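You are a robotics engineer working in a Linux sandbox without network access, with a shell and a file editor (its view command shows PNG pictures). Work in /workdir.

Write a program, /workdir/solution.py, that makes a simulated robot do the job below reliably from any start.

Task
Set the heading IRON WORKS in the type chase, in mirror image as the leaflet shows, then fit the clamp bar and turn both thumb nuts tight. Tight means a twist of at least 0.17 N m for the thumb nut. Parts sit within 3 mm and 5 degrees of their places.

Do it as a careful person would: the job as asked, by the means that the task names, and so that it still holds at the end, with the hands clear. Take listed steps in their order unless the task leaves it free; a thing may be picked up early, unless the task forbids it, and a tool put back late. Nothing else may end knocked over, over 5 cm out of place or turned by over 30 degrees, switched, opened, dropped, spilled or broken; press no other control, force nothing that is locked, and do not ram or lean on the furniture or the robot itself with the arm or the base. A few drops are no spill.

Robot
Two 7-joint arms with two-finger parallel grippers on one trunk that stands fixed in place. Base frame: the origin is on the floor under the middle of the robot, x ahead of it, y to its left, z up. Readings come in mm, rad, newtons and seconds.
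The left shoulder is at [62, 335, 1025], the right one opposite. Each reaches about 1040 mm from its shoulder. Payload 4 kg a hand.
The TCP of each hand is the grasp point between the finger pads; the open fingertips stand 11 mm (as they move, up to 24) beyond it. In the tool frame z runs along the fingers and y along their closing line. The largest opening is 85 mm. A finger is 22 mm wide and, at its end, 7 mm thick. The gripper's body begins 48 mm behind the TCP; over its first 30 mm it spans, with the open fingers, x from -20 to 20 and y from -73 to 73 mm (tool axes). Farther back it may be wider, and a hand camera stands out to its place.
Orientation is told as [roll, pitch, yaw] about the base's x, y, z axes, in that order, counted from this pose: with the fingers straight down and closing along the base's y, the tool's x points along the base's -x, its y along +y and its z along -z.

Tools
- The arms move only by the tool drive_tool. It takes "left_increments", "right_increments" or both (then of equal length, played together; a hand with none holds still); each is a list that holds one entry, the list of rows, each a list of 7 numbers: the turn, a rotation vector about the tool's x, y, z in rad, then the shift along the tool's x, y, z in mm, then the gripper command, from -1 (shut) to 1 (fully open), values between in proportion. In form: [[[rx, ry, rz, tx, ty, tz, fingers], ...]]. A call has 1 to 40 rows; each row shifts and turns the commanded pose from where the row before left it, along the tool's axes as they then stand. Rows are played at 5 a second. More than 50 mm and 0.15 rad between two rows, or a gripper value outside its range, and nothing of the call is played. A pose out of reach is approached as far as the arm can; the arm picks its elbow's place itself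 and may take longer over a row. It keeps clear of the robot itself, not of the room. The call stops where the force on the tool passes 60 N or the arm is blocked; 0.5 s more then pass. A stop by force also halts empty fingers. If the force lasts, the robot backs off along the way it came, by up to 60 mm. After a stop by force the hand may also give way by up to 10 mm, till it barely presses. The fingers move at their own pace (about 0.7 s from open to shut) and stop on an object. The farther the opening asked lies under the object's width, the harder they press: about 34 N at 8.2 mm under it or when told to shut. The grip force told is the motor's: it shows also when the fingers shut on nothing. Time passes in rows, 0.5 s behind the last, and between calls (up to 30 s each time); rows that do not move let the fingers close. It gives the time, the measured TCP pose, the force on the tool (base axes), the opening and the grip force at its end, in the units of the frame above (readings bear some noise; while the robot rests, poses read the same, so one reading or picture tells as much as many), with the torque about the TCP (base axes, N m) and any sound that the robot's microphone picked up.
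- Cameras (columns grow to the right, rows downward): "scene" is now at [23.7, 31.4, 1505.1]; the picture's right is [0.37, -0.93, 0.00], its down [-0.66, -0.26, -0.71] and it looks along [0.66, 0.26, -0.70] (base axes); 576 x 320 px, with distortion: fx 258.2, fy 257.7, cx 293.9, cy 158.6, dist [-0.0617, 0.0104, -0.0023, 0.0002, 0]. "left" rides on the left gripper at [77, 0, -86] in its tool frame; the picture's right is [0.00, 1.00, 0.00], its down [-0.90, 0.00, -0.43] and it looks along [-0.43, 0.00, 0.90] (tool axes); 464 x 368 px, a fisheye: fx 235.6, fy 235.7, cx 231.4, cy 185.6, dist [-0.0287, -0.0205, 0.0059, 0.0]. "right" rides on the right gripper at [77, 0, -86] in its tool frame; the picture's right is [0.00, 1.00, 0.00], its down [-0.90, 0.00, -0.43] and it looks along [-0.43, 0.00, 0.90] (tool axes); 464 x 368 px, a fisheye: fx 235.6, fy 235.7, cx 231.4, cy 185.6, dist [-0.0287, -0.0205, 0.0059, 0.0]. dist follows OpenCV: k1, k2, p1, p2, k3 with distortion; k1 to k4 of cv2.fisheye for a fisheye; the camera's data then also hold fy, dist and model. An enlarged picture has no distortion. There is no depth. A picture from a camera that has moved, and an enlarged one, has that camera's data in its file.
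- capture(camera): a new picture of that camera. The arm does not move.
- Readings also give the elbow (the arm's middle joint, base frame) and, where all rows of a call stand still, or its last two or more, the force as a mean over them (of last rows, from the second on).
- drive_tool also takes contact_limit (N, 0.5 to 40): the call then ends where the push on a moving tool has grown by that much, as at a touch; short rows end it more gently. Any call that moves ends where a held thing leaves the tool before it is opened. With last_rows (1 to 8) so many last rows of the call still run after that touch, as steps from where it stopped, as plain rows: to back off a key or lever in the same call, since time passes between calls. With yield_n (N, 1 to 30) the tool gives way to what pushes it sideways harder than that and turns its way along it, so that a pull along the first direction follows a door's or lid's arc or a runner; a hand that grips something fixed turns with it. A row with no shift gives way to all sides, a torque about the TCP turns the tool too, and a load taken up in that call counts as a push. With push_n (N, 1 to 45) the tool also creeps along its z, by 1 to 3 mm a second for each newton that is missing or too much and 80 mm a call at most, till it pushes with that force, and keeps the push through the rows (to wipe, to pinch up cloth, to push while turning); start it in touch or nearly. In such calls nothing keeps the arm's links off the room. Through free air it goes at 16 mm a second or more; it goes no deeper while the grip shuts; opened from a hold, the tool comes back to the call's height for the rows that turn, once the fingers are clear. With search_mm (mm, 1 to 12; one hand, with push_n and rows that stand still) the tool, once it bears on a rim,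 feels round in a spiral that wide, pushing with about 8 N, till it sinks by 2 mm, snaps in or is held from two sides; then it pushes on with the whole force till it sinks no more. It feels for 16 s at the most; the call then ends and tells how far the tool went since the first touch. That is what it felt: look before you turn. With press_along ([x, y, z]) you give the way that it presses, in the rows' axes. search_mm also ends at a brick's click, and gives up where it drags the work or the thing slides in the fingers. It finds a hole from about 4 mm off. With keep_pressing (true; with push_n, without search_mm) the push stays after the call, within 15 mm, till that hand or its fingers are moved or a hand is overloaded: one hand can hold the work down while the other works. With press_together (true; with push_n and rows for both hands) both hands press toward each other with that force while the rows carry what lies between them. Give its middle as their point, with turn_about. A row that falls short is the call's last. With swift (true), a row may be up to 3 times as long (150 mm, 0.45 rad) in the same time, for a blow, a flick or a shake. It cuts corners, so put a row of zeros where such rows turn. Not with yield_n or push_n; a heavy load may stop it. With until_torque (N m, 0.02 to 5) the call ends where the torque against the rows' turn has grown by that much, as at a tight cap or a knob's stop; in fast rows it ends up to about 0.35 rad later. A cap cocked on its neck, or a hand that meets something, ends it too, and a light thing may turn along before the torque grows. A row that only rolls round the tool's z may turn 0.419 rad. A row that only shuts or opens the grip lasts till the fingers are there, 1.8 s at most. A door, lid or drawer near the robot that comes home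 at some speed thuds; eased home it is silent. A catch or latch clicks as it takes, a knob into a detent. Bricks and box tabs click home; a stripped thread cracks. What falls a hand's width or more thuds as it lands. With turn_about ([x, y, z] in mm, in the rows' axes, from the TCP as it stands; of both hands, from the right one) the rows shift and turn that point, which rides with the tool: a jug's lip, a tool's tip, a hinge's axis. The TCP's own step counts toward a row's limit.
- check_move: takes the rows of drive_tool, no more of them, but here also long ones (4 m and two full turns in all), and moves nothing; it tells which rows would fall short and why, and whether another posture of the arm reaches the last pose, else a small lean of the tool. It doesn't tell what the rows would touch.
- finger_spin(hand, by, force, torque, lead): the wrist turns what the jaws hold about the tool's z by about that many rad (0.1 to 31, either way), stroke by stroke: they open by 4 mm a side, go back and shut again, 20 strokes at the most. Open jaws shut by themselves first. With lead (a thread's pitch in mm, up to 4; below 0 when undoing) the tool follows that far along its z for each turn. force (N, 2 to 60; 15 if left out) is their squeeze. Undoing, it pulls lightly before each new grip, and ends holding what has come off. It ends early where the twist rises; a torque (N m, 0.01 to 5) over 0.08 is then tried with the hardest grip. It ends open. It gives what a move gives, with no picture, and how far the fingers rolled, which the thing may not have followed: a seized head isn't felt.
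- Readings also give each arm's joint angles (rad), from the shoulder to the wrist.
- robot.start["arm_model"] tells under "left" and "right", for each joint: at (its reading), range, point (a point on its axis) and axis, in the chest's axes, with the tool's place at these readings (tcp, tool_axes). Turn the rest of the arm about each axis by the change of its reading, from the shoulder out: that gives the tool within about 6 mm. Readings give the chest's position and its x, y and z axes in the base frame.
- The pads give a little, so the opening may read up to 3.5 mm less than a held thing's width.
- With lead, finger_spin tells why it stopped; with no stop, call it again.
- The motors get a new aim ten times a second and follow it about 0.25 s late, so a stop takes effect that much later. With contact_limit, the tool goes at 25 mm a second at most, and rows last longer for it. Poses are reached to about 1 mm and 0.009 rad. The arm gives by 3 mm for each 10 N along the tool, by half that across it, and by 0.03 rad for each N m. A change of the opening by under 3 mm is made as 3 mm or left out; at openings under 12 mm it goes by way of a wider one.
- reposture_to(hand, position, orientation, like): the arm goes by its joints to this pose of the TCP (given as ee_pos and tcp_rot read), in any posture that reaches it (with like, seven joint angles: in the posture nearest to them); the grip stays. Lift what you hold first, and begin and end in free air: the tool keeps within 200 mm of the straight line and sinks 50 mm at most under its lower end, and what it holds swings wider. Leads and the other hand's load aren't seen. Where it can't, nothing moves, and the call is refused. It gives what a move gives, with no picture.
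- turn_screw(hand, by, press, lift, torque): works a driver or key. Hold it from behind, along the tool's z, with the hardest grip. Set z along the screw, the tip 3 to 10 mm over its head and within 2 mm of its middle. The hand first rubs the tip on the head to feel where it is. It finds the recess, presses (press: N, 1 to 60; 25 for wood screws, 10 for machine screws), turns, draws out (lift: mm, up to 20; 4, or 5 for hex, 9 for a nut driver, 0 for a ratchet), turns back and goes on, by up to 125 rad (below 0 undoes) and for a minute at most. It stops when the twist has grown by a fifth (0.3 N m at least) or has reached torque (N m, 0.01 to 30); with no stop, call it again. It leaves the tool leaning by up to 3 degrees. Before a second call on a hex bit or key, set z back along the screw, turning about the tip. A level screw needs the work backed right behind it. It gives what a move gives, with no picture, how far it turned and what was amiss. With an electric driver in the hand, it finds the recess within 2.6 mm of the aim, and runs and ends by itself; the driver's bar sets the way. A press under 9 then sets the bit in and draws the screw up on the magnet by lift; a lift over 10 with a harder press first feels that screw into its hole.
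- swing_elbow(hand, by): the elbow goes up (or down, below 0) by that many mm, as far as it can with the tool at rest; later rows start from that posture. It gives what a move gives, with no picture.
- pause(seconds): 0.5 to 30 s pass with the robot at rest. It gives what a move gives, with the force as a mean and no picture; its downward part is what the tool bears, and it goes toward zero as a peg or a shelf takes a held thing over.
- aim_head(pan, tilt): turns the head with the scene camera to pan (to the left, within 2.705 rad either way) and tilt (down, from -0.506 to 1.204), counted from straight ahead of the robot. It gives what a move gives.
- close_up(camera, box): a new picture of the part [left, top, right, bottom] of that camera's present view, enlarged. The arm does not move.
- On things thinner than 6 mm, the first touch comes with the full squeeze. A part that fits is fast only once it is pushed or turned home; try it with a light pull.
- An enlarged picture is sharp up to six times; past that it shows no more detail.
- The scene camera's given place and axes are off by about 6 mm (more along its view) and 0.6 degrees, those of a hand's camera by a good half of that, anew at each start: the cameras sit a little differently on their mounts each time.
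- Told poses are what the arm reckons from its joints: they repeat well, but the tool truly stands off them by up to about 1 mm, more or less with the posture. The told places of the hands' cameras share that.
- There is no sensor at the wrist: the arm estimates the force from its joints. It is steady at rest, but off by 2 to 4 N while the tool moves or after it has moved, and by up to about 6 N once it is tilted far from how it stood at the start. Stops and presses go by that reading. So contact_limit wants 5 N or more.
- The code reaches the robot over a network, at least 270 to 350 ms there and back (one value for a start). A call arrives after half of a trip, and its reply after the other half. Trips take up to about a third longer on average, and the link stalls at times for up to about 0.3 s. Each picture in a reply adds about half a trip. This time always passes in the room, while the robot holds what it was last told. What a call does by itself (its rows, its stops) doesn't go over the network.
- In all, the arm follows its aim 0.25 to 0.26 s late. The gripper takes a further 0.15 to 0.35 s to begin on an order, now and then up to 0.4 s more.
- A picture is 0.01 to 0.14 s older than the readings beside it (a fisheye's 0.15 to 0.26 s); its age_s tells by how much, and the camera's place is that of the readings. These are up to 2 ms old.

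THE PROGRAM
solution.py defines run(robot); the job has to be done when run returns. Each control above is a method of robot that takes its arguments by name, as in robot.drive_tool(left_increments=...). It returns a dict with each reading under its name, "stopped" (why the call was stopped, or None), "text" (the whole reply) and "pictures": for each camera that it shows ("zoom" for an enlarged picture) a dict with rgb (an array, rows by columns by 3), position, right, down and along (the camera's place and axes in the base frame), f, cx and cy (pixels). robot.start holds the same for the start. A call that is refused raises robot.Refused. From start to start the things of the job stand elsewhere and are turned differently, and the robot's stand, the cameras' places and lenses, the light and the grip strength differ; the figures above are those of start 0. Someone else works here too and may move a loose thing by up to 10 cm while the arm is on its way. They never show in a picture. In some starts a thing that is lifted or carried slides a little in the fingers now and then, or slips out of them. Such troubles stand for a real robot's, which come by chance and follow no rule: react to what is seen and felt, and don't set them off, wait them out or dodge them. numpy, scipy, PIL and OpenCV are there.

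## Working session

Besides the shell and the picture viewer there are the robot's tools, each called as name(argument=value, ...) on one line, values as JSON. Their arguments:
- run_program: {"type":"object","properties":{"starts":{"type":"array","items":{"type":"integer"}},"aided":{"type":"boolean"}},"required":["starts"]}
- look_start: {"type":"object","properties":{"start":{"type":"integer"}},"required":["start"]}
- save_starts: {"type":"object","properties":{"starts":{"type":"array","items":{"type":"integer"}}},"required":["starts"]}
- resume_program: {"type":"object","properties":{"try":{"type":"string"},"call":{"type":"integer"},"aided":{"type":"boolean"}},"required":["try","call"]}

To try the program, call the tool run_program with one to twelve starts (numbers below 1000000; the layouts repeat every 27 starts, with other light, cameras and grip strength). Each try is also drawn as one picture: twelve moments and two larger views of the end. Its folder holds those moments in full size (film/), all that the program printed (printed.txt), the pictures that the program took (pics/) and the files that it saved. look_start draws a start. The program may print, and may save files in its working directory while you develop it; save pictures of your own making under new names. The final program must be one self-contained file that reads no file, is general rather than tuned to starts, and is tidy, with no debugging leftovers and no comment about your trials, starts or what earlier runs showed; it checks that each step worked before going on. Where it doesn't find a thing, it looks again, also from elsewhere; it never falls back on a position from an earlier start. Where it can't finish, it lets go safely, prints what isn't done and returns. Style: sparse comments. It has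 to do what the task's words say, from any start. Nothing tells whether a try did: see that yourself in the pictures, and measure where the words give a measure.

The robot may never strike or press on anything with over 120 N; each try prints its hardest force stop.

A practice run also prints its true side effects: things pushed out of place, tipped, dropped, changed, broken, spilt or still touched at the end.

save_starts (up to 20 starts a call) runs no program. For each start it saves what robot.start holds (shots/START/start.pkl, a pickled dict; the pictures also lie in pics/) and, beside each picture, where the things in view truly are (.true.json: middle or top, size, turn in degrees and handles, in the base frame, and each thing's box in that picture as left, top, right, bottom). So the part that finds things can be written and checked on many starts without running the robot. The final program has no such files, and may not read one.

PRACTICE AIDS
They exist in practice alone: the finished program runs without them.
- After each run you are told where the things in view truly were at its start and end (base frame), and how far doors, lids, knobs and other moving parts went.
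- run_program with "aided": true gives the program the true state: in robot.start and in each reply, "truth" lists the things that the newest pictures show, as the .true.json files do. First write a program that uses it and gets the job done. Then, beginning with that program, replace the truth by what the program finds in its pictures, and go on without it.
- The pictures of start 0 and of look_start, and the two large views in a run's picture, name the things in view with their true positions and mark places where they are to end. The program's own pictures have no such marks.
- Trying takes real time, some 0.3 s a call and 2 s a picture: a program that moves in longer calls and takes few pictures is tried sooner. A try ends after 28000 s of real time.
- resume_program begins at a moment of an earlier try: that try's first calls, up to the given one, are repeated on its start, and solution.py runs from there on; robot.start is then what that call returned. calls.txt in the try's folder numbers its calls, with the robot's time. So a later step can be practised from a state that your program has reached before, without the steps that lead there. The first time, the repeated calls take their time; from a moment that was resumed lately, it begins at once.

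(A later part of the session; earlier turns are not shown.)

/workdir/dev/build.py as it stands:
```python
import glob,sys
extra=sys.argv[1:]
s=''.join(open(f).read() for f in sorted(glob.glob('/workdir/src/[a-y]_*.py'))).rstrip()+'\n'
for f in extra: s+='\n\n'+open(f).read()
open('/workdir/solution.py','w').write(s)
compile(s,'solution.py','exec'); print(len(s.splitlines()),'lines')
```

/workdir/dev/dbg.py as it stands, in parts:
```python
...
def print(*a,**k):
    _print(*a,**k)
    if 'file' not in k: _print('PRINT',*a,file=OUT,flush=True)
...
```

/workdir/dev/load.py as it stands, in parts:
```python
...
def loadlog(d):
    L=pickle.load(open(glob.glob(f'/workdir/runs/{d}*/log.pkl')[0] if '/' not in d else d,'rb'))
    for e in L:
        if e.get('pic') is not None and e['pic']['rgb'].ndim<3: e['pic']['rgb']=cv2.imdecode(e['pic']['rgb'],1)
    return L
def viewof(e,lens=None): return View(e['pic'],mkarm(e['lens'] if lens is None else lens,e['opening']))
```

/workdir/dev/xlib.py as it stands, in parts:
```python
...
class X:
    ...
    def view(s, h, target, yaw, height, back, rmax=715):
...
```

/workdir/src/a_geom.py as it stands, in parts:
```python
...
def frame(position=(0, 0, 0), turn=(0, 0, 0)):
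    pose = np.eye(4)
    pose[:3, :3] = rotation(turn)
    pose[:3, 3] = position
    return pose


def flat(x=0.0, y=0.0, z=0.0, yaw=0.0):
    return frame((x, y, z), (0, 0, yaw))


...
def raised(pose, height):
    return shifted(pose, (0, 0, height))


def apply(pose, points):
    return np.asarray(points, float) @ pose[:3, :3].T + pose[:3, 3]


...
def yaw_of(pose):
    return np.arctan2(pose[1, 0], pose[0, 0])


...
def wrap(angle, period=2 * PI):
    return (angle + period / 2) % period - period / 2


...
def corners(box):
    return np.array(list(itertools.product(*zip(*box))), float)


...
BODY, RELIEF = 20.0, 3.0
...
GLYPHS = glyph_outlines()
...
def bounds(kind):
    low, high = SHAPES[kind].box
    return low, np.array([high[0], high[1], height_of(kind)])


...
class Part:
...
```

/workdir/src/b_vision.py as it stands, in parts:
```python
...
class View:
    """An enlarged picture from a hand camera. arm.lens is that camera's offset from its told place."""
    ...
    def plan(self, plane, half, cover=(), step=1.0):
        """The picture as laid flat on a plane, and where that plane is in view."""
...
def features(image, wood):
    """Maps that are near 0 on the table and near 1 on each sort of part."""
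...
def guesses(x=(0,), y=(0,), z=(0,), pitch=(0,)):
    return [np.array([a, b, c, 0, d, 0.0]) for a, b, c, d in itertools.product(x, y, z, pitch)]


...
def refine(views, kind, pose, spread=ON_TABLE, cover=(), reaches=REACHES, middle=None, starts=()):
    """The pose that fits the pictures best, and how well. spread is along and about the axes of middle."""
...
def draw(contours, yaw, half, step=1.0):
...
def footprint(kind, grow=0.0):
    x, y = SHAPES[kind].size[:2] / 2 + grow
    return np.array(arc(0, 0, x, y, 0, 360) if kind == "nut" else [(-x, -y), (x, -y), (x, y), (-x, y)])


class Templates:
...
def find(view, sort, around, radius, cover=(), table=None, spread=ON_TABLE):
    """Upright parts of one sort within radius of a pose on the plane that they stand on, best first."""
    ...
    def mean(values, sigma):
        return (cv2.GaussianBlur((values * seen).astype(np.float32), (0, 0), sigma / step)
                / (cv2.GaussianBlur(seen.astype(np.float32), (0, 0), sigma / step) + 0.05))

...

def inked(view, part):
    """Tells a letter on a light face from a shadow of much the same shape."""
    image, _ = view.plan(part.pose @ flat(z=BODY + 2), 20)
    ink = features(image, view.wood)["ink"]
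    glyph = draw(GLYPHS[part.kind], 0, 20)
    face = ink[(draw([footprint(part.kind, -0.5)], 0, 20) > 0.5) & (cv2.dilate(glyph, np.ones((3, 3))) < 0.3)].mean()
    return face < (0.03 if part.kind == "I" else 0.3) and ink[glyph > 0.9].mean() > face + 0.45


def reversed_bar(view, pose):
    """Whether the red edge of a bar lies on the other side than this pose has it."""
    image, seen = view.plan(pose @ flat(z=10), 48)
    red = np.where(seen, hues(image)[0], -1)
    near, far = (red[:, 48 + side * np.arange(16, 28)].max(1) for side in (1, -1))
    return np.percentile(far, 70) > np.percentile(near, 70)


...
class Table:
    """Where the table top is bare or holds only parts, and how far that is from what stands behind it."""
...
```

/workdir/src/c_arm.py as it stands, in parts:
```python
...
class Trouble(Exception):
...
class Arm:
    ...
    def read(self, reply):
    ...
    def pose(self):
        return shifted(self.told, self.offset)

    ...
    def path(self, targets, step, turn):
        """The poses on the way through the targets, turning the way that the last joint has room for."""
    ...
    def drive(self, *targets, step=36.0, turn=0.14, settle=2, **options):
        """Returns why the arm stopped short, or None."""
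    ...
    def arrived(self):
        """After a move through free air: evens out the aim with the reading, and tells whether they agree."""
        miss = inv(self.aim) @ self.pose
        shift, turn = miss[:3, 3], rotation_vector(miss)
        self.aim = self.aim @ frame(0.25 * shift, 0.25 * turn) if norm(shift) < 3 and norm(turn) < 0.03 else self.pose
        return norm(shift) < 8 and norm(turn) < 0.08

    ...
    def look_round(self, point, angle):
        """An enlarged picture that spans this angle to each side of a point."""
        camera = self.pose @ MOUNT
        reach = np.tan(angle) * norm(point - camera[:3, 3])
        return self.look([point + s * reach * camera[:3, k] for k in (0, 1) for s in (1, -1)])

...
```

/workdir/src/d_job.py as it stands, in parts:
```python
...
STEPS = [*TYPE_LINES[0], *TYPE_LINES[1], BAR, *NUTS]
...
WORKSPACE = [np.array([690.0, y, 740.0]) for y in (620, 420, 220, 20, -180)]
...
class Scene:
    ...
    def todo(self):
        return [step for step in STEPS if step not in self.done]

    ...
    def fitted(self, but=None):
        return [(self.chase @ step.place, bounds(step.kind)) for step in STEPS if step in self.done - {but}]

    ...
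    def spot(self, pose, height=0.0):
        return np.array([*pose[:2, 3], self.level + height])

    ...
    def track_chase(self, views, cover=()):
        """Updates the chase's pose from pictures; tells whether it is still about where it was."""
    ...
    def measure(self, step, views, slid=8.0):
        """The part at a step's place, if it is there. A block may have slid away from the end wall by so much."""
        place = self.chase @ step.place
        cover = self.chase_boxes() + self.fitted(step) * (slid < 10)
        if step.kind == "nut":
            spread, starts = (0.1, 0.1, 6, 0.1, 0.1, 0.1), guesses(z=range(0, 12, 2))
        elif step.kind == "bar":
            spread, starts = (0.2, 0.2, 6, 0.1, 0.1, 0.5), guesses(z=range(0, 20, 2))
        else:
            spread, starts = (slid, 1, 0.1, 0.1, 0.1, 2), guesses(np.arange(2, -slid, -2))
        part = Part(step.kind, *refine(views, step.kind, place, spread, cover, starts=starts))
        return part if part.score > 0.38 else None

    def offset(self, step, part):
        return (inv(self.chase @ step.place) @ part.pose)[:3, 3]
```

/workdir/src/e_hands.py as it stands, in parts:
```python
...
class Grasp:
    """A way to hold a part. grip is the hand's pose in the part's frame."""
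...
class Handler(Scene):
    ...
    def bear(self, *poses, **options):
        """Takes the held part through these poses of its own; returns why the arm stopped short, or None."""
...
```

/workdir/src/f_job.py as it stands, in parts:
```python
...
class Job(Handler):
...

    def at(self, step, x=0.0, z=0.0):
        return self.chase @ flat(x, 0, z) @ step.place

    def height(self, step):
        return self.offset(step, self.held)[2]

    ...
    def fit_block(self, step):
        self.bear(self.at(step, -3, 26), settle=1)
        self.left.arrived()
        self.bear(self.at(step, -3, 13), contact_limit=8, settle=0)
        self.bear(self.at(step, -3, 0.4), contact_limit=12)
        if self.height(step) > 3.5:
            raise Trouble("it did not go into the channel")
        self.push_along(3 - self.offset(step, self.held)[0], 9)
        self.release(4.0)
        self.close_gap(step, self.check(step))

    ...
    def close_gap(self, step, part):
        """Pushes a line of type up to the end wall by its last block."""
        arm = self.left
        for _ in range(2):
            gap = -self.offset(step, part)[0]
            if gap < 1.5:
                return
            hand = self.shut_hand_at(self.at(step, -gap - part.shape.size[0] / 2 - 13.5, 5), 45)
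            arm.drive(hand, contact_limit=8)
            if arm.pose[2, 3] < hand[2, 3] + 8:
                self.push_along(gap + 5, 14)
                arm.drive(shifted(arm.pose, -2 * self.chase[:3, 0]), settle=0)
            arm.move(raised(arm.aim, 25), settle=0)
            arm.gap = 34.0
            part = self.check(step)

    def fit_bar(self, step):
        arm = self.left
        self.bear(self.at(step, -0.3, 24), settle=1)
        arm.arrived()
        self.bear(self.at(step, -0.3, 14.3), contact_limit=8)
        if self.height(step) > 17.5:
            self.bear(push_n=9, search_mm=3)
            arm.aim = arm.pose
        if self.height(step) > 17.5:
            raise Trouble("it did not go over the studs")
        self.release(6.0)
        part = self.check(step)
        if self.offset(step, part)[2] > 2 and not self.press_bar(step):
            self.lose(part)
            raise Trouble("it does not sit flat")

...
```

```bash
cd /workdir; f=runs/013_start3/trace.txt; grep -v "^[0-9]* pic\|rise<\|^CHASE" $f | grep "PRINT\|LOSE\|LOCATE\|SEEK\|stopped\|HOLD\|close_gap<" | cut -c1-200 | head -70; grep -A12 "PRINT W in line 2: it slipped" $f | cut -c1-200
```

```text
HOLD spacer [ 0.5   0.2  -2.26] [-0.52 -1.71  0.  ] q 0.93
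HOLD spacer [ 1.19  0.05 -2.09] [ 0.3   1.18 -0.09] q 0.89
HOLD I [-1.2   0.85  0.86] [-0.1  -0.36  0.47] q 0.81
HOLD I [ 1.02  0.09 -1.05] [0.01 1.96 0.3 ] q 0.81
HOLD R [ 2.02  0.17 -1.43] [-0.06  3.79  0.27] q 0.85
HOLD R [ 2.14  0.13 -1.91] [-0.04  3.31  0.83] q 0.87
HOLD O [ 0.17  0.25 -0.64] [-0.59  0.59  0.01] q 0.9
HOLD O [ 0.5   0.16 -0.62] [-0.11  0.49  0.24] q 0.87
HOLD N [ 0.94  0.1  -0.82] [-0.15  1.17 -0.18] q 0.87
HOLD N [ 0.49  0.15 -0.74] [-0.22  0.84 -0.1 ] q 0.91
108 put_down<shift<take l t 237.1 [687.9, 407.2, 769.3] F [1.3, 0.8, 1.9] op 19.6 q7 0.5 stopped in row 3 (left hand): the force on the tool changed by as much
HOLD spacer [ 0.83  0.12 -1.26] [-0.09 -0.8  -0.31] q 0.9
HOLD spacer [ 1.77  0.07 -1.26] [0.17 1.16 0.13] q 0.88
132 carry<put_down<shift<take l t 284.5 [604.1, 250.1, 814.4] F [3.0, 0.0, -0.8] op 25.9 q7 1.6 stopped in row 18 (left hand): the held thing left the tool; the comma
LOSE ('W', 604.1, 240.6, 795.7, 'up', -0.0, -0.0, 1.0, 'yaw', 6, 'q', 0.79)
PRINT W in line 2: it slipped out of the fingers; trying again
SEEK [('W', 605.3, 243.4, 750.2, 'up', 0.0, 0.0, 1.0, 'yaw', 5, 'q', 0.89)]
HOLD W [-0.15  0.2  -0.95] [-0.34 -0.92 -0.2 ] q 0.91
HOLD W [-0.49  0.24 -4.63] [-0.26 -3.75  0.79] q 0.9
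152 fit_block l t 325.6 [697.0, 182.0, 796.6] F [3.5, 1.2, -1.7] op 30.0 q7 1.3 stopped in row 3 (left hand): the force on the tool changed by as much
PRINT W in line 2: it did not go into the channel; trying again
HOLD W [ 0.05  0.13 -1.55] [-0.03 -0.35 -0.1 ] q 0.9
HOLD W [ 0.28  0.15 -1.41] [-0.1  -0.16 -0.09] q 0.91
HOLD O [ 1.14  0.14 -0.71] [-0.04  1.57  0.11] q 0.89
HOLD O [ 1.02  0.12 -0.52] [0.03 1.52 0.09] q 0.87
HOLD R [ 1.46  0.   -1.5 ] [ 0.16  3.76 -0.51] q 0.92
HOLD R [ 0.87 -0.02 -1.04] [ 0.25  3.49 -0.8 ] q 0.87
HOLD K [ 0.49 -0.03 -1.19] [0.17 0.39 0.15] q 0.86
HOLD K [ 0.22  0.08 -0.72] [-0.08  1.08  0.15] q 0.85
HOLD S [-0.75  0.11  0.2 ] [-0.24 -1.27 -0.48] q 0.85
HOLD S [-0.72  0.13  0.75] [-0.06 -1.72  0.03] q 0.88
HOLD bar [-0.07  0.04 -0.68] [ 0.09 -0.01 -0.26] q 0.92
HOLD bar [ 0.84  0.14 -0.68] [-0.14  0.63 -0.2 ] q 0.92
HOLD nut [-0.77  0.17  0.39] [-0.26 -0.67  0.22] q 0.89
HOLD nut [-0.04  0.13  0.35] [-0.08 -0.38  0.03] q 0.87
280 fit_nut l t 581.6 [750.1, 320.3, 795.2] F [3.4, 0.8, -0.1] op 24.0 q7 0.1 stopped in row 5 (left hand): the force on the tool changed by as much
HOLD nut [-0.75  0.07  0.48] [ 0.16  0.09 -0.08] q 0.89
HOLD nut [-0.36  0.11  0.41] [-0.03  0.09  0.05] q 0.87
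310 fit_nut l t 824.7 [690.2, 320.4, 794.2] F [1.7, 1.3, 0.8] op 24.0 q7 -0.0 stopped in row 7 (left hand): the force on the tool changed by as much
LOSE ('nut', 688.9, 319.8, 765.0, 'up', 0.0, -0.0, 1.0, 'yaw', -90, 'q', 0.75)
PRINT thumb nut 2: it did not run down tight; trying again
LOCATE nut ('nut', 688.7, 320.2, 772.6, 'up', 0.01, -0.0, 1.0, 'yaw', 180, 'q', 0.56)
SEEK [('nut', 688.7, 320.2, 772.6, 'up', 0.01, -0.0, 1.0, 'yaw', 180, 'q', 0.56)]
339 carry<put_down<shift<put_right l t 1383.6 [642.3, 327.0, 811.3] F [1.2, -0.9, -1.7] op 13.9 q7 1.0 stopped in row 4 (left hand): the held thing left the tool; the comman
LOSE ('nut', 641.5, 326.1, 790.9, 'up', 0.0, -0.0, 1.0, 'yaw', -180, 'q', 0.56)
PRINT thumb nut 2: it slipped out of the fingers; trying again
LOCATE nut ('nut', 675.5, 316.1, 772.5, 'up', -0.01, 0.02, 1.0, 'yaw', 30, 'q', 0.81)
SEEK [('nut', 675.5, 316.1, 772.5, 'up', -0.01, 0.02, 1.0, 'yaw', 30, 'q', 0.81)]
357 carry<put_down<shift<put_right l t 1435.6 [686.8, 370.4, 813.5] F [1.3, -0.8, -1.4] op 13.9 q7 0.3 stopped in row 4 (left hand): the held thing left the tool; the comman
LOSE ('nut', 685.2, 369.7, 792.8, 'up', -0.01, 0.01, 1.0, 'yaw', 30, 'q', 0.81)
PRINT thumb nut 2: it slipped out of the fingers; trying again
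LOCATE nut ('nut', 677.1, 317.8, 772.5, 'up', 0.02, -0.0, 1.0, 'yaw', 15, 'q', 0.68)
SEEK [('nut', 677.1, 317.8, 772.5, 'up', 0.02, -0.0, 1.0, 'yaw', 15, 'q', 0.68)]
375 carry<put_down<shift<put_right l t 1487.6 [687.8, 365.1, 814.6] F [2.4, -1.6, 0.3] op 13.7 q7 -0.2 stopped in row 3 (left hand): the held thing left the tool; the comman
LOSE ('nut', 684.8, 363.6, 792.2, 'up', 0.01, -0.0, 1.0, 'yaw', 15, 'q', 0.68)
PRINT thumb nut 2: it slipped out of the fingers; trying again
LOCATE nut ('nut', 735.6, 321.6, 764.0, 'up', 0.04, 0.03, 1.0, 'yaw', -120, 'q', 0.74)
SEEK [('nut', 735.6, 321.6, 764.0, 'up', 0.04, 0.03, 1.0, 'yaw', -120, 'q', 0.74)]
LOSE ('nut', 735.6, 321.6, 764.0, 'up', 0.04, 0.03, 1.0, 'yaw', -120, 'q', 0.74)
PRINT thumb nut 2: there is no way to move it; trying again
LOCATE nut ('nut', 735.6, 321.8, 764.2, 'up', 0.04, -0.0, 1.0, 'yaw', -120, 'q', 0.76)
SEEK [('nut', 735.6, 321.8, 764.2, 'up', 0.04, -0.0, 1.0, 'yaw', -120, 'q', 0.76)]
LOSE ('nut', 735.6, 321.8, 764.2, 'up', 0.04, -0.0, 1.0, 'yaw', -120, 'q', 0.76)
PRINT thumb nut 2: there is no way to move it; trying again
LOCATE nut ('nut', 735.8, 322.1, 764.1, 'up', -0.01, 0.01, 1.0, 'yaw', -135, 'q', 0.84)
SEEK [('nut', 735.8, 322.1, 764.1, 'up', -0.01, 0.01, 1.0, 'yaw', -135, 'q', 0.84)]
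LOSE ('nut', 735.8, 322.1, 764.1, 'up', -0.01, 0.01, 1.0, 'yaw', -135, 'q', 0.84)
PRINT thumb nut 2: there is no way to move it; trying again
LOCATE nut ('nut', 735.6, 322.1, 764.2, 'up', -0.01, 0.02, 1.0, 'yaw', -180, 'q', 0.85)
SEEK [('nut', 735.6, 322.1, 764.2, 'up', -0.01, 0.02, 1.0, 'yaw', -180, 'q', 0.85)]
PRINT W in line 2: it slipped out of the fingers; trying again
135 go<face<seek<find_lost l t 291.0 [574.7, 253.1, 929.9] F [2.1, 0.3, -2.1] op 84.8 q7 0.2 
136 pic 42 seek<find_lost<put_right
SEEK [('W', 605.3, 243.4, 750.2, 'up', 0.0, 0.0, 1.0, 'yaw', 5, 'q', 0.89)]
137 go<face<look_from_sides<look_over_chase l t 295.5 [741.5, 246.2, 881.1] F [1.9, 0.0, 0.2] op 84.8 q7 -0.0 
138 pic 43 look_from_sides<look_over_chase<take_stock<put_right
139 go<face<look_from_sides<look_over_chase l t 300.4 [710.3, 265.5, 881.3] F [3.9, -0.8, -2.0] op 84.8 q7 -1.8 
140 pic 44 look_from_sides<look_over_chase<take_stock<put_right
CHASE True [718.68 245.6  739.88] -90.3
MEASURE spacer in line 1 () (array([-0.22,  0.13, -0.1 ]), -0.4, 'q', 0.47)
MEASURE I in line 1 () (array([-0.15, -0.13, -0.02]), -0.0, 'q', 0.66)
MEASURE R in line 1 () (array([-0.04, -0.04, -0.06]), -0.8, 'q', 0.56)
MEASURE O in line 1 () (array([ 0.04,  0.33, -0.05]), 1.3, 'q', 0.69)
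```

```bash
cd /workdir; sed -n 84,94p runs/013_start21/calls.txt | cut -c1-250; grep -n "^8[5-9] \|^9[0-2] " runs/013_start21/trace.txt | cut -c1-200; sed -n 1,30p dev/xlib.py; ls runs/013_start21 runs/013_start21/pics | head -30
```

```text
84 173.1 s close_up
85 178.7 s drive_tool
86 179.0 s close_up
87 180.1 s close_up
88 181.9 s drive_tool
89 183.3 s drive_tool
90 184.9 s drive_tool
91 187.5 s drive_tool
92 188.5 s drive_tool
93 190.4 s drive_tool
94 191.9 s drive_tool
110:85 carry l t 178.7 [731.9, 248.2, 819.3] F [-2.5, 0.3, 0.7] op 30.1 q7 1.1 
111:86 pic 30 look_at_hold<line_up
113:87 pic 31 line_up
115:88 fit_block l t 181.9 [731.8, 251.0, 810.8] F [-0.7, -3.3, 1.9] op 30.1 q7 1.1 
116:89 fit_block l t 183.3 [732.3, 250.8, 797.1] F [-1.0, -1.3, 2.3] op 30.1 q7 1.1 
117:90 fit_block l t 184.9 [732.5, 250.8, 795.2] F [-3.0, -1.7, 1.9] op 30.1 q7 1.1 stopped in row 2 (left hand): the force on the tool changed by as much
119:91 carry<put_down<empty_hand<put_right l t 187.5 [607.7, 197.3, 819.7] F [-0.5, -0.5, 1.1] op 30.1 q7 0.9 
120:92 put_down<empty_hand<put_right l t 188.5 [608.0, 197.1, 790.4] F [-1.8, -0.8, 2.1] op 30.1 q7 0.9 
import numpy as np, pickle
from scipy.spatial.transform import Rotation as Rot
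np.set_printoptions(precision=2, suppress=True, linewidth=200)
R0 = np.diag([-1., 1, -1])
SH = {"left": np.array([62., 335, 1025]), "right": np.array([62., -335, 1025])}
def rz(a): return Rot.from_rotvec([0,0,a]).as_matrix()
def ry(a): return Rot.from_rotvec([0,a,0]).as_matrix()
def rx(a): return Rot.from_rotvec([a,0,0]).as_matrix()
class X:
    def __init__(s, robot):
        s.robot = robot; s.r = dict(robot.start); s.log = []
        s.g = {h: s.r[h + "_opening"] / 42.5 - 1 if s.r[h + "_finger_force"] < 3 else -1. for h in SH}
        s.g = {h: float(np.clip(v, -1, 1)) for h, v in s.g.items()}
        s.cmd = {h: s.pose(h) for h in SH}
        s.yaw = {h: s.r[h + "_tcp_rot"][2] for h in SH}
        if s.yaw["left"] > 0.7: s.yaw["left"] -= 2 * np.pi
    def upd(s, r):
        for k, v in r.items():
            if k != "pictures": s.r[k] = v
        return r
    def pose(s, h):
        return np.array(s.r[h + "_ee_pos"], float), Rot.from_euler("xyz", s.r[h + "_tcp_rot"]).as_matrix() @ R0
    def go(s, h, p1, yaw=None, lean=(0, 0), step=40., turn=0.13, g=None, settle=2, quiet=False, **kw):
        p, R = s.cmd[h]; p1 = np.array(p1, float)
        if g is not None: s.g[h] = g
        y0 = s.yaw[h]; yaw = y0 if yaw is None else yaw
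        w0 = Rot.from_matrix(R @ (rz(y0) @ R0).T).as_rotvec(); w1 = np.array([lean[0], lean[1], 0.])
        n = int(max(1, np.ceil(np.linalg.norm(p1 - p) / step), np.ceil((abs(yaw - y0) + np.linalg.norm(w1 - w0)) / turn)))
        rows = []; pp, RR = p, R
        for i in range(1, n + 1):
runs/013_start21:
calls.txt
film
film.png
log.pkl
pics
printed.txt
solution.py
trace.txt

runs/013_start21/pics:
000_left.json
000_left.png
000_right.json
000_right.png
000_scene.json
000_scene.png
005_zoom.json
005_zoom.png
007_zoom.json
007_zoom.png
010_zoom.json
010_zoom.png
012_zoom.json
012_zoom.png
015_zoom.json
015_zoom.png
018_zoom.json
018_zoom.png
019_zoom.json
```

```bash
cd /workdir; cat runs/013_start21/pics/000_left.json | head -c 600; cat > dev/xr.py <<'EOF'
import pickle, json, glob
np.set_printoptions(precision=2, suppress=True, linewidth=220)
def restore(robot, folder, call, cls=None):
    d=f'/workdir/runs/{folder}/'
    st=dict(robot.start); pics={}
    for s in ('left','right'):
        p=json.load(open(d+f'pics/000_{s}.json')); p['rgb']=np.zeros((368,464,3),np.uint8); pics[s]=p
    st['pictures']=pics
    class R:
        start=st; Refused=robot.Refused
        def __getattr__(s,n): return getattr(robot,n)
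    L=[e for e in pickle.load(open(d+'log.pkl','rb')) if e['n']<=call+3]; e=L[-1]
    r=R(); r=globals()['Spy'](r) if 'Spy' in globals() else r
    j=Job(r); j.left.lens=[q for q in L if q['side']=='left'][-1]['lens']; j.chase=e['chase']; j.level=e['level']; j.done={STEPS[i] for i in e['done']}
    j.loose=[Part(*q) for q in e['loose']]; j.active=j.left
    views=[]
    for q in L[:5]:
        q['pic']['rgb']=cv2.imdecode(q['pic']['rgb'],1); j.left.opening,op=q['opening'],j.left.opening; views.append(View(q['pic'],j.left)); j.left.opening=op
    c0=[q for q in L if q['chase'] is not None][0]['chase']
    j.table=Table(views,flat(*WORKSPACE[2][:2],j.level),c0)
    l0=[q for q in L if q['loose']][0]['loose']
    j.firm_ground=cv2.convexHull(np.float32([q[1][:3,3] for q in l0]+list(apply(c0,corners(bounds('chase')))))[:,:2].copy())
    if e['held'] and j.left.squeeze>5:
        k,g=e['held']; w=dict(bar=46,nut=24).get(k,30); j.grasp=Grasp(j.left,g,w,12); j.left.gap=w-10
    j.left.look_round(j.spot(j.chase),0.3)
    if j.grasp: j.held=Part(k,j.left.pose@inv(g))
    return j
EOF
cat > dev/x2.py <<'EOF'
def run(robot):
    j=restore(robot,'013_start21',88); arm=j.left; step=j.todo[0]; print(step.name, j.offset(step,j.held))
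    for lim in (12,25):
      for dy in (-2,-1.5,-1,-.5,0,.5,1,1.5,2):
        at=lambda z: j.chase@flat(-3,dy,z)@step.place
        j.bear(at(14),settle=2); f0=arm.force.copy()
        s=j.bear(at(0.4),contact_limit=lim)
        print(lim,dy,j.offset(step,j.held),(arm.force-f0)@j.chase[:3,:3],'stop' if s else '', np.round(arm.reply['left_ft_torque'],2))
        j.bear(raised(arm.aim,14-j.height(step))@inv(j.grasp.grip),settle=0)
      c=j.chase.copy(); j.bear(at(34)); j.track_chase([arm.look_round(apply(arm.pose, (-15, 0, -60)), 0.62)], [j.held.solid]); print('chase moved',(inv(c)@j.chase)[:3,3])
EOF
python dev/build.py dev/xr.py dev/x2.py
```

```text
{"position": [434.8, 466.2, 1077.4], "right": [0.0018, 1.0, -0.0003], "down": [0.902, -0.0015, 0.4318], "along": [0.4318, -0.001, -0.902], "f": 235.6, "cx": 231.4, "cy": 185.6, "fy": 235.7, "dist": [-0.0287, -0.0205, 0.0059, 0.0], "model": "fisheye", "age_s": 0.224}1860 lines
```

resume_program(try="013_start21", call=88)

```text
start 21: the program ran to its end; ended at 265 s after 59 calls; force stops 0; side effects: type o is still touched; picture: runs/014_start21/film.png
truly, at the start (base frame, mm): type chase middle [707.0, 264.0, 755.0], turned -81.0 degrees; spacing block middle [533.0, 324.0, 749.0], turned 57.0 degrees; letter i block middle [603.0, 330.0, 752.0], turned -28.0 degrees; letter r block middle [570.0, 233.0, 752.0], turned 66.0 degrees; letter o block middle [543.0, 86.0, 752.0], turned -167.0 degrees; letter n block middle [815.0, 193.0, 752.0], turned 156.0 degrees; spacing block middle [730.0, 412.0, 749.0], turned 152.0 degrees; letter w block middle [655.0, -128.0, 752.0], turned 139.0 degrees; letter o block middle [767.0, 492.0, 752.0], turned -85.0 degrees; letter r block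 middle [574.0, 499.0, 752.0], turned -180.0 degrees; letter k block middle [564.0, -56.0, 752.0], turned 35.0 degrees; letter s block middle [573.0, 429.0, 752.0], turned -5.0 degrees; clamp bar middle [717.0, 57.0, 745.0], turned 118.0 degrees; thumb nut middle [611.0, 78.0, 746.0], turned 127.0 degrees; thumb nut middle [791.0, 129.0, 746.0], turned 91.0 degrees; letter e block middle [690.0, 560.0, 752.0], turned -90.0 degrees
truly, at the end (base frame, mm): type chase middle [707.0, 264.0, 755.0], turned -81.0 degrees; spacing block middle [533.0, 324.0, 749.0], turned 57.0 degrees; letter i block middle [739.0, 209.0, 762.0], turned 101.0 degrees; letter r block middle [736.0, 226.0, 762.0], turned -79.0 degrees; letter o block middle [735.0, 252.0, 795.0], turned 99.0 degrees; letter n block middle [815.0, 193.0, 752.0], turned 156.0 degrees; spacing block middle [742.0, 192.0, 759.0], turned -80.0 degrees; letter w block middle [655.0, -128.0, 752.0], turned 139.0 degrees; letter o block middle [767.0, 492.0, 752.0], turned -85.0 degrees; letter r block middle [574.0, 499.0, 752.0], turned -180.0 degrees; letter k block middle [564.0, -56.0, 752.0], turned 35.0 degrees; letter s block middle [573.0, 429.0, 752.0], turned -5.0 degrees; clamp bar middle [717.0, 57.0, 745.0], turned 118.0 degrees; thumb nut middle [611.0, 78.0, 746.0], turned 127.0 degrees; thumb nut middle [791.0, 129.0, 746.0], turned 91.0 degrees; type leaflet middle [964.0, 475.0, 873.0], turned -90.0 degrees
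O in line 1 [-2.68 -0.04 25.65]
12 -2 [-3.04 -0.24  0.75] [-0.21  2.98  2.9 ]  [ 0.3  -0.2   0.05]
12 -1.5 [-2.9  -0.31  0.55] [0.89 4.11 4.3 ]  [ 0.2  -0.06  0.06]
12 -1 [-2.56 -0.42  0.75] [-1.13 -0.72  3.2 ]  [ 0.21 -0.34  0.13]
12 -0.5 [-2.81 -0.07  0.75] [-1.73 -0.62  2.  ]  [ 0.3  -0.08  0.12]
12 0 [-2.64  0.31  0.75] [1.4  0.48 2.9 ]  [ 0.52 -0.05  0.16]
12 0.5 [-2.41  0.47  0.75] [ 0.59 -1.32  2.3 ]  [ 0.28 -0.15  0.09]
12 1 [-2.87  0.68 10.35] [-1.02 -0.64  1.5 ] stop [0.38 0.05 0.04]
12 1.5 [-2.61  1.04 10.75] [-0.26 -1.58  1.8 ] stop [ 0.34  0.   -0.11]
12 2 [-2.41  2.65 11.55] [-1.51 -1.77  1.  ] stop [ 0.31 -0.11 -0.02]
chase moved [-0.04  0.02 -0.16]
25 -2 [-2.01 -0.41  0.52] [0.44 1.45 2.2 ]  [ 0.24 -0.07  0.07]
25 -1.5 [-2.57 -0.41  0.52] [0.67 1.61 3.1 ]  [ 0.28 -0.09  0.08]
25 -1 [-2.01 -0.1   0.52] [0.15 0.28 4.9 ]  [ 0.19 -0.16 -0.02]
25 -0.5 [-2.04  0.24 -0.08] [ 2.48 -1.53  1.2 ]  [ 0.46 -0.07 -0.02]
25 0 [-1.55  0.8   9.52] [-0.44 -7.53 14.3 ]  [0.56 0.05 0.05]
25 0.5 [-1.58  1.21  9.72] [-2.35 -5.59 13.7 ]  [0.39 0.14 0.08]
25 1 [-1.27  3.47 10.52] [ 1.28 -4.47 12.7 ]  [ 0.57 -0.15 -0.07]
25 1.5 [-1.54  4.03 10.52] [-2.42 -3.55 14.1 ]  [ 0.23 -0.32  0.02]
25 2 [-1.81  4.47 10.42] [-2.89 -5.8  14.  ]  [ 0.44 -0.2   0.07]
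chase moved [ 0.15  0.01 -0.13]
```

```bash
cd /workdir; python - <<'EOF'
import sys; sys.path.insert(0,'dev')
from load import *
L=loadlog('013_start21'); print(L[31]['truth'])
EOF
cat > dev/x2.py <<'EOF'
def run(robot):
    j=restore(robot,'013_start21',88); arm=j.left; step=j.todo[0]; print(step.name, j.offset(step,j.held))
    def true():
        arm.look_round(apply(arm.pose,(0,0,-30)),0.3); T=LAST[0]['truth']; T=T.get('things',T) if isinstance(T,dict) else T
        c=[t for t in T if t['name']=='type chase'][0]; o=min([t for t in T if t['name']=='letter o block'],key=lambda t:norm(np.array(t['centre'])-j.held.centre))
        C=flat(*c['centre'][:2],740,np.radians(c['yaw'])); return np.array([*(apply(inv(C@step.place),o['centre'])-[0,0,11.5]),wrap(o['yaw']-c['yaw'],180)])
    cu=robot.close_up; LAST=[None]
    class R2:
        Refused=robot.Refused
        def __getattr__(s,n): return getattr(robot,n)
        def close_up(s,**k): LAST[0]=cu(**k); return LAST[0]
    arm.robot=R2()
    for lim,dy in [(25,d) for d in (0,-.6,.6,-1.2,1.2,-1.8,1.8,-2.4)]:
        at=lambda z: j.chase@flat(-3,dy,z)@step.place
        for _ in range(3):
            j.bear(at(12.5),settle=2); arm.aim=arm.aim@frame(0.6*(inv(arm.aim)@arm.pose)[:3,3])
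        f0=arm.force.copy(); o0=j.offset(step,j.held); t0=true()
        s=j.bear(at(0.4),contact_limit=lim)
        print(lim,dy,'before',o0,t0,'after',j.offset(step,j.held),true(),(arm.force-f0)@j.chase[:3,:3],'stop' if s else '')
        arm.drive(raised(arm.aim,12.5-j.height(step)))
EOF
python dev/build.py dev/xr.py dev/x2.py
```

```text
[{'name': 'type chase', 'centre': [707.0, 264.0, 755.0], 'size': [200.0, 110.0, 30.0], 'yaw': -81.0, 'tilt': 0, 'foot_top_z': [740.0, 770.0]}, {'name': 'spacing block', 'centre': [533.0, 324.0, 749.0], 'size': [20.0, 30.0, 19.0], 'yaw': 57.0, 'tilt': 0, 'foot_top_z': [740.0, 759.0]}, {'name': 'letter i block', 'centre': [739.0, 209.0, 762.0], 'size': [13.0, 30.0, 23.0], 'yaw': 101.0, 'tilt': 0, 'foot_top_z': [750.0, 773.0]}, {'name': 'letter r block', 'centre': [736.0, 227.0, 762.0], 'size': [22.0, 30.0, 23.0], 'yaw': -78.0, 'tilt': 0, 'foot_top_z': [750.0, 773.0]}, {'name': 'letter o block', 'centre': [732.0, 249.0, 795.0], 'size': [26.0, 30.0, 23.0], 'yaw': 100.0, 'tilt': 0, 'foot_top_z': [783.0, 807.0]}, {'name': 'letter n block', 'centre': [815.0, 193.0, 752.0], 'size': [28.0, 30.0, 23.0], 'yaw': 156.0, 'tilt': 0, 'foot_top_z': [740.0, 763.0]}, {'name': 'spacing block', 'centre': [742.0, 192.0, 759.0], 'size': [20.0, 30.0, 19.0], 'yaw': -80.0, 'tilt': 0, 'foot_top_z': [750.0, 769.0]}, {'name': 'letter w block', 'centre': [655.0, -128.0, 752.0], 'size': [36.0, 30.0, 23.0], 'yaw': 139.0, 'tilt': 0, 'foot_top_z': [740.0, 763.0]}, {'name': 'letter o block', 'centre': [767.0, 492.0, 752.0], 'size': [26.0, 30.0, 23.0], 'yaw': -85.0, 'tilt': 0, 'foot_top_z': [740.0, 763.0]}, {'name': 'letter r block', 'centre': [574.0, 499.0, 752.0], 'size': [22.0, 30.0, 23.0], 'yaw': -180.0, 'tilt': 0, 'foot_top_z': [740.0, 763.0]}, {'name': 'letter k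 block', 'centre': [564.0, -56.0, 752.0], 'size': [24.0, 30.0, 23.0], 'yaw': 35.0, 'tilt': 0, 'foot_top_z': [740.0, 763.0]}, {'name': 'letter s block', 'centre': [573.0, 429.0, 752.0], 'size': [20.0, 30.0, 23.0], 'yaw': -5.0, 'tilt': 0, 'foot_top_z': [740.0, 763.0]}, {'name': 'clamp bar', 'centre': [717.0, 57.0, 745.0], 'size': [46.0, 100.0, 10.0], 'yaw': 118.0, 'tilt': 0, 'foot_top_z': [740.0, 750.0]}, {'name': 'thumb nut', 'centre': [611.0, 78.0, 746.0], 'size': [24.0, 24.0, 12.0], 'yaw': 127.0, 'tilt': 0, 'foot_top_z': [740.0, 752.0]}, {'name': 'thumb nut', 'centre': [791.0, 129.0, 746.0], 'size': [24.0, 24.0, 12.0], 'yaw': 91.0, 'tilt': 0, 'foot_top_z': [740.0, 752.0]}, {'name': 'type leaflet', 'centre': [964.0, 475.0, 873.0], 'size': [420.0, 193.0, 265.0], 'yaw': -90.0, 'tilt': 0, 'foot_top_z': [740.0, 1005.0]}]
1870 lines
```

resume_program(try="013_start21", call=88, aided=true)

```text
start 21: the program ran to its end; ended at 252 s after 57 calls; force stops 0; side effects: type o is still touched; picture: runs/015_start21/film.png
truly, at the start (base frame, mm): type chase middle [707.0, 264.0, 755.0], turned -81.0 degrees; spacing block middle [533.0, 324.0, 749.0], turned 57.0 degrees; letter i block middle [603.0, 330.0, 752.0], turned -28.0 degrees; letter r block middle [570.0, 233.0, 752.0], turned 66.0 degrees; letter o block middle [543.0, 86.0, 752.0], turned -167.0 degrees; letter n block middle [815.0, 193.0, 752.0], turned 156.0 degrees; spacing block middle [730.0, 412.0, 749.0], turned 152.0 degrees; letter w block middle [655.0, -128.0, 752.0], turned 139.0 degrees; letter o block middle [767.0, 492.0, 752.0], turned -85.0 degrees; letter r block middle [574.0, 499.0, 752.0], turned -180.0 degrees; letter k block middle [564.0, -56.0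, 752.0], turned 35.0 degrees; letter s block middle [573.0, 429.0, 752.0], turned -5.0 degrees; clamp bar middle [717.0, 57.0, 745.0], turned 118.0 degrees; thumb nut middle [611.0, 78.0, 746.0], turned 127.0 degrees; thumb nut middle [791.0, 129.0, 746.0], turned 91.0 degrees; letter e block middle [690.0, 560.0, 752.0], turned -90.0 degrees
truly, at the end (base frame, mm): type chase middle [707.0, 264.0, 755.0], turned -81.0 degrees; spacing block middle [533.0, 324.0, 749.0], turned 57.0 degrees; letter i block middle [739.0, 209.0, 762.0], turned 101.0 degrees; letter r block middle [736.0, 227.0, 762.0], turned -79.0 degrees; letter o block middle [729.0, 252.0, 773.0], turned 99.0 degrees; letter n block middle [815.0, 193.0, 752.0], turned 156.0 degrees; spacing block middle [742.0, 192.0, 759.0], turned -80.0 degrees; letter w block middle [655.0, -128.0, 752.0], turned 139.0 degrees; letter o block middle [767.0, 492.0, 752.0], turned -85.0 degrees; letter r block middle [574.0, 499.0, 752.0], turned -180.0 degrees; letter k block middle [564.0, -56.0, 752.0], turned 35.0 degrees; letter s block middle [573.0, 429.0, 752.0], turned -5.0 degrees; clamp bar middle [717.0, 57.0, 745.0], turned 118.0 degrees; thumb nut middle [611.0, 78.0, 746.0], turned 127.0 degrees; thumb nut middle [791.0, 129.0, 746.0], turned 91.0 degrees; letter e block middle [690.0, 560.0, 752.0], turned -90.0 degrees
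O in line 1 [-2.68 -0.04 25.65]
25 0 before [-2.94 -0.33 12.15] [-2.89 -0.67 11.5   1.  ] after [-2.8  -0.08  0.55] [-2.74  0.31  0.5   0.  ] [ 1.28 -0.82  2.6 ] 
25 -0.6 before [-3.37 -0.69 12.13] [-2.89 -0.67 12.5   0.  ] after [-3.3  -0.24  0.95] [-2.74  0.31  0.5   0.  ] [0.23 0.77 3.7 ] 
25 0.6 before [-3.03  0.24 12.77] [-2.74  0.31 12.5   0.  ] after [-2.76 -0.01  0.54] [-2.74  0.31  0.5   0.  ] [ 0.31 -1.17  0.5 ] 
25 -1.2 before [-3.12 -1.47 12.86] [-3.05 -1.66 12.5   0.  ] after [-3.06 -0.45  0.45] [-2.89 -0.67  0.5   0.  ] [1.17 3.35 3.5 ] 
25 1.2 before [-3.2   0.9  12.72] [-3.57  1.46 12.5   0.  ] after [-2.81  0.41  0.64] [-2.74  0.31  0.5   0.  ] [-0.99 -1.66 14.7 ] 
25 -1.8 before [-3.65 -1.35 12.13] [-3.05 -1.66 12.5   0.  ] after [-3.9  -0.18  0.78] [-3.88 -0.52  0.5   0.  ] [-1.94  2.35  2.9 ] 
25 1.8 before [-3.16  1.96 12.73] [-3.41  2.45 12.5   0.  ] after [-2.74  3.49 10.55] [-3.26  3.43 10.5   0.  ] [-1.51 -3.6  13.8 ] 
25 -2.4 before [-3.1  -1.78 12.48] [-3.05 -1.66 12.5   0.  ] after [-3.49 -0.32  1.57] [-2.89 -0.67  1.5   0.  ] [-0.9   4.92  2.5 ]
```

```bash
cd /workdir; python - <<'EOF'
def sub(f,a,b,n=1):
    s=open(f).read(); assert s.count(a)>=1,(f,a); 
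    if n==1: assert s.count(a)==1,(f,a,s.count(a))
    open(f,'w').write(s.replace(a,b))
A,B,C,D,E,F='src/a_geom.py','src/b_vision.py','src/c_arm.py','src/d_job.py','src/e_hands.py','src/f_job.py'
s=open(B).read(); a=s.index("def inked("); b=s.index("def reversed_bar")
s=s[:a]+'''def ink_levels(view, kind, pose):
    """How dark a letter's face is, and how much darker the letter itself."""
    image, _ = view.plan(pose @ flat(z=BODY + 2), 20)
    ink = features(image, view.wood)["ink"]
    glyph = draw(GLYPHS[kind], 0, 20)
    face = ink[(draw([footprint(kind, -0.5)], 0, 20) > 0.5) & (cv2.dilate(glyph, np.ones((3, 3))) < 0.3)].mean()
    return face, ink[glyph > 0.9].mean() - face


def inked(view, part):
    """Tells a letter on a light face from a shadow of much the same shape."""
    face, contrast = ink_levels(view, part.kind, part.pose)
    return face < (0.03 if part.kind == "I" else 0.3) and contrast > 0.45


'''+s[b:]
open(B,'w').write(s)
sub(D,"""        else:
            spread, starts = (slid, 1, 0.1, 0.1, 0.1, 2), guesses(np.arange(2, -slid, -2))
""","""        else:
            xs = np.arange(2, -slid, -2)
            if step.kind in GLYPHS:
                xs = max(xs, key=lambda x: sum(ink_levels(view, step.kind, place @ flat(x))[1] for view in views))
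                xs = (xs - 1, xs, xs + 1)
            spread, starts = (slid, 1, 0.1, 0.1, 0.1, 2), guesses(xs)
""")
sub(F,"""    def at(self, step, x=0.0, z=0.0):
        return self.chase @ flat(x, 0, z) @ step.place
""","""    def at(self, step, x=0.0, y=0.0, z=0.0):
        return self.chase @ flat(x, y, z) @ step.place
""")
sub(F,"""        self.bear(self.at(step, -3, 26), settle=1)
        self.left.arrived()
        self.bear(self.at(step, -3, 13), contact_limit=8, settle=0)
        self.bear(self.at(step, -3, 0.4), contact_limit=12)
        if self.height(step) > 3.5:
            raise Trouble("it did not go into the channel")
""","""        # Pressing down bends the arm outward, so a block goes in more easily from the robot's side.
        inward = -np.sign(self.chase[0, 1])
        for x, y in ((-3, 0.4 * inward), (-4.5, 1.4 * inward), (-6, -inward)):
            self.bear(self.at(step, x, y, 26), settle=1)
            self.left.arrived()
            self.bear(self.at(step, x, y, 13), contact_limit=8, settle=0)
            if self.height(step) < 17:
                self.bear(self.at(step, x, y, 0.4), contact_limit=22)
            if self.height(step) < 3.5:
                break
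        else:
            raise Trouble("it did not go into the channel")
""")
sub(F,"self.at(step, -gap - part.shape.size[0] / 2 - 13.5, 5), 45)","self.at(step, -gap - part.shape.size[0] / 2 - 13.5, z=5), 45)")
sub(F,"self.at(step, -0.3, 24)","self.at(step, -0.3, z=24)")
sub(F,"self.at(step, -0.3, 14.3)","self.at(step, -0.3, z=14.3)")
EOF
cat > dev/tmeas.py <<'EOF'
import sys; sys.path.insert(0,'dev')
from load import *
def scene(e):
    j=Job.__new__(Job); j.chase=e['chase']; j.level=e['level']; j.done={STEPS[i] for i in e['done']}; j.loose=[Part(*q) for q in e['loose']]; j.held=None; return j
if __name__=='__main__':
  for d in sys.argv[1:]:
    L=loadlog(d)
    for i,e in enumerate(L):
        if e['tag'].startswith('check') or (e['tag'].startswith('look_from_sides<look_over') and L[i-1]['tag']==e['tag']):
            j=scene(e); V=[viewof(e)]+([viewof(L[i-1])] if 'look_over' in e['tag'] else []); ok=j.track_chase(V)
            steps=[j.todo[0]] if len(V)==1 else [s for s in STEPS if s in j.done]
            out=[]
            for s in steps:
                p=j.measure(s,V); out.append(f'{s.kind[:3]}:{j.offset(s,p)[0]:.1f}/{p.score:.2f}' if p else s.kind+':None')
            print(i,len(V),ok,*out)
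EOF
python dev/tmeas.py 013_start21; grep "find_chase\|CHASE" runs/013_start3/trace.txt | tail -8
```

```text
14 1 True spa:-0.9/0.68
21 1 True I:-0.9/0.48
22 1 True I:-0.7/0.56
27 1 True R:0.2/0.56
33 2 True spa:-0.5/0.60 I:-0.6/0.61 R:-0.9/0.57
38 1 True O:0.0/0.60
44 1 True N:0.4/0.55
49 1 True spa:-0.6/0.78
56 1 True W:-0.5/0.58
62 1 True O:-0.2/0.56
68 2 True spa:-0.2/0.65 I:-0.4/0.77 R:-0.3/0.59 O:-0.3/0.69 N:-0.2/0.57 spa:-0.1/0.72 W:-0.5/0.67 O:-0.6/0.58
73 1 True R:0.1/0.57
79 2 True spa:-0.2/0.60 I:-0.1/0.66 R:-0.2/0.60 O:-0.2/0.67 N:-0.1/0.58 spa:-0.1/0.67 W:0.0/0.64 O:-0.5/0.65 R:-0.3/0.60
84 1 True K:-0.5/0.60
89 1 True S:0.3/0.78
91 2 True spa:-0.1/0.60 I:-0.1/0.62 R:-0.0/0.65 O:-0.1/0.68 N:-0.4/0.62 spa:-0.1/0.79 W:0.1/0.61 O:-0.3/0.65 R:-0.1/0.65 K:-0.3/0.60 S:-0.3/0.79
96 2 True spa:-0.3/0.63 I:-0.5/0.65 R:-0.3/0.58 O:-0.1/0.71 N:-0.2/0.56 spa:0.0/0.75 W:-0.5/0.67 O:-0.5/0.67 R:-0.0/0.70 K:-0.2/0.69 S:-0.1/0.74
101 1 True bar:-0.3/0.74
106 1 True nut:-0.1/0.68
112 1 True nut:-0.2/0.71
114 2 True spa:-0.2/0.70 I:-0.4/0.64 R:0.5/0.65 O:-0.0/0.71 N:-0.4/0.60 spa:0.6/0.59 W:-0.5/0.66 O:-0.4/0.66 R:-0.0/0.66 K:-0.1/0.64 S:-0.2/0.79 bar:-0.1/0.64 nut:-0.1/0.76 nut:-0.2/0.83
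CHASE False [718.32 245.89 739.98] -90.3
CHASE False [718.32 245.89 739.98] -90.3
442 go<face<find_chase<look_over_chase l t 1837.5 [685.8, 235.9, 1008.4] F [2.5, 1.9, -1.4] op 84.8 q7 0.3 
443 pic 146 find_chase<look_over_chase<inspect<finish
444 go<face<find_chase<look_over_chase l t 1842.0 [661.3, 329.4, 991.9] F [1.9, 0.0, -0.7] op 84.8 q7 -0.5 
445 pic 147 find_chase<look_over_chase<inspect<finish
446 go<face<find_chase<look_over_chase l t 1848.7 [614.8, 175.3, 979.4] F [1.8, 0.8, -0.1] op 84.8 q7 1.1 
447 pic 148 find_chase<look_over_chase<inspect<finish
```

```bash
cd /workdir; sed -i 's/inward = -np.sign(self.chase\[0, 1\])/inward = -np.sign(self.chase[:2, 1] @ self.left.wrist(self.chase)[:2])/' src/f_job.py; cat > /tmp/t.py <<'EOF'
import sys; sys.path.insert(0,'dev')
from tmeas import *
L=loadlog('013_start3'); ims=[]
for i in (146,147,148):
    e=L[i]; v=viewof(e); j=scene(e); pt=j.spot(j.chase)
    P=find(v,'chase',flat(*pt),170); print([(p.pose[:3,3],np.degrees(yaw_of(p.pose)),p.score) for p in P])
    true=flat(712,246,740,np.radians(-86)); j.chase=true; print(j.track_chase([v]), j.chase[:3,3], refine([v],'chase',j.chase,cover=j.fitted())[1])
    im,seen=v.plan(flat(*pt)@flat(z=20),200,step=1.); m=features(im,v.wood)
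    ims.append(np.vstack([im[...,::-1],np.clip(m['cold']*200,0,255)[...,None].repeat(3,2)]))
cv2.imwrite('/tmp/a.png',np.hstack(ims))
EOF
python /tmp/t.py
```

```text
[]
True [711.56 245.75 740.03] 0.872089911693872
[]
True [711.21 245.99 739.93] 0.8606764260474506
[]
True [711.87 245.47 739.98] 0.7907355568036437[ WARN:0@2.402] global loadsave.cpp:1063 imwrite_ Unsupported depth image for selected encoder is fallbacked to CV_8U.
```

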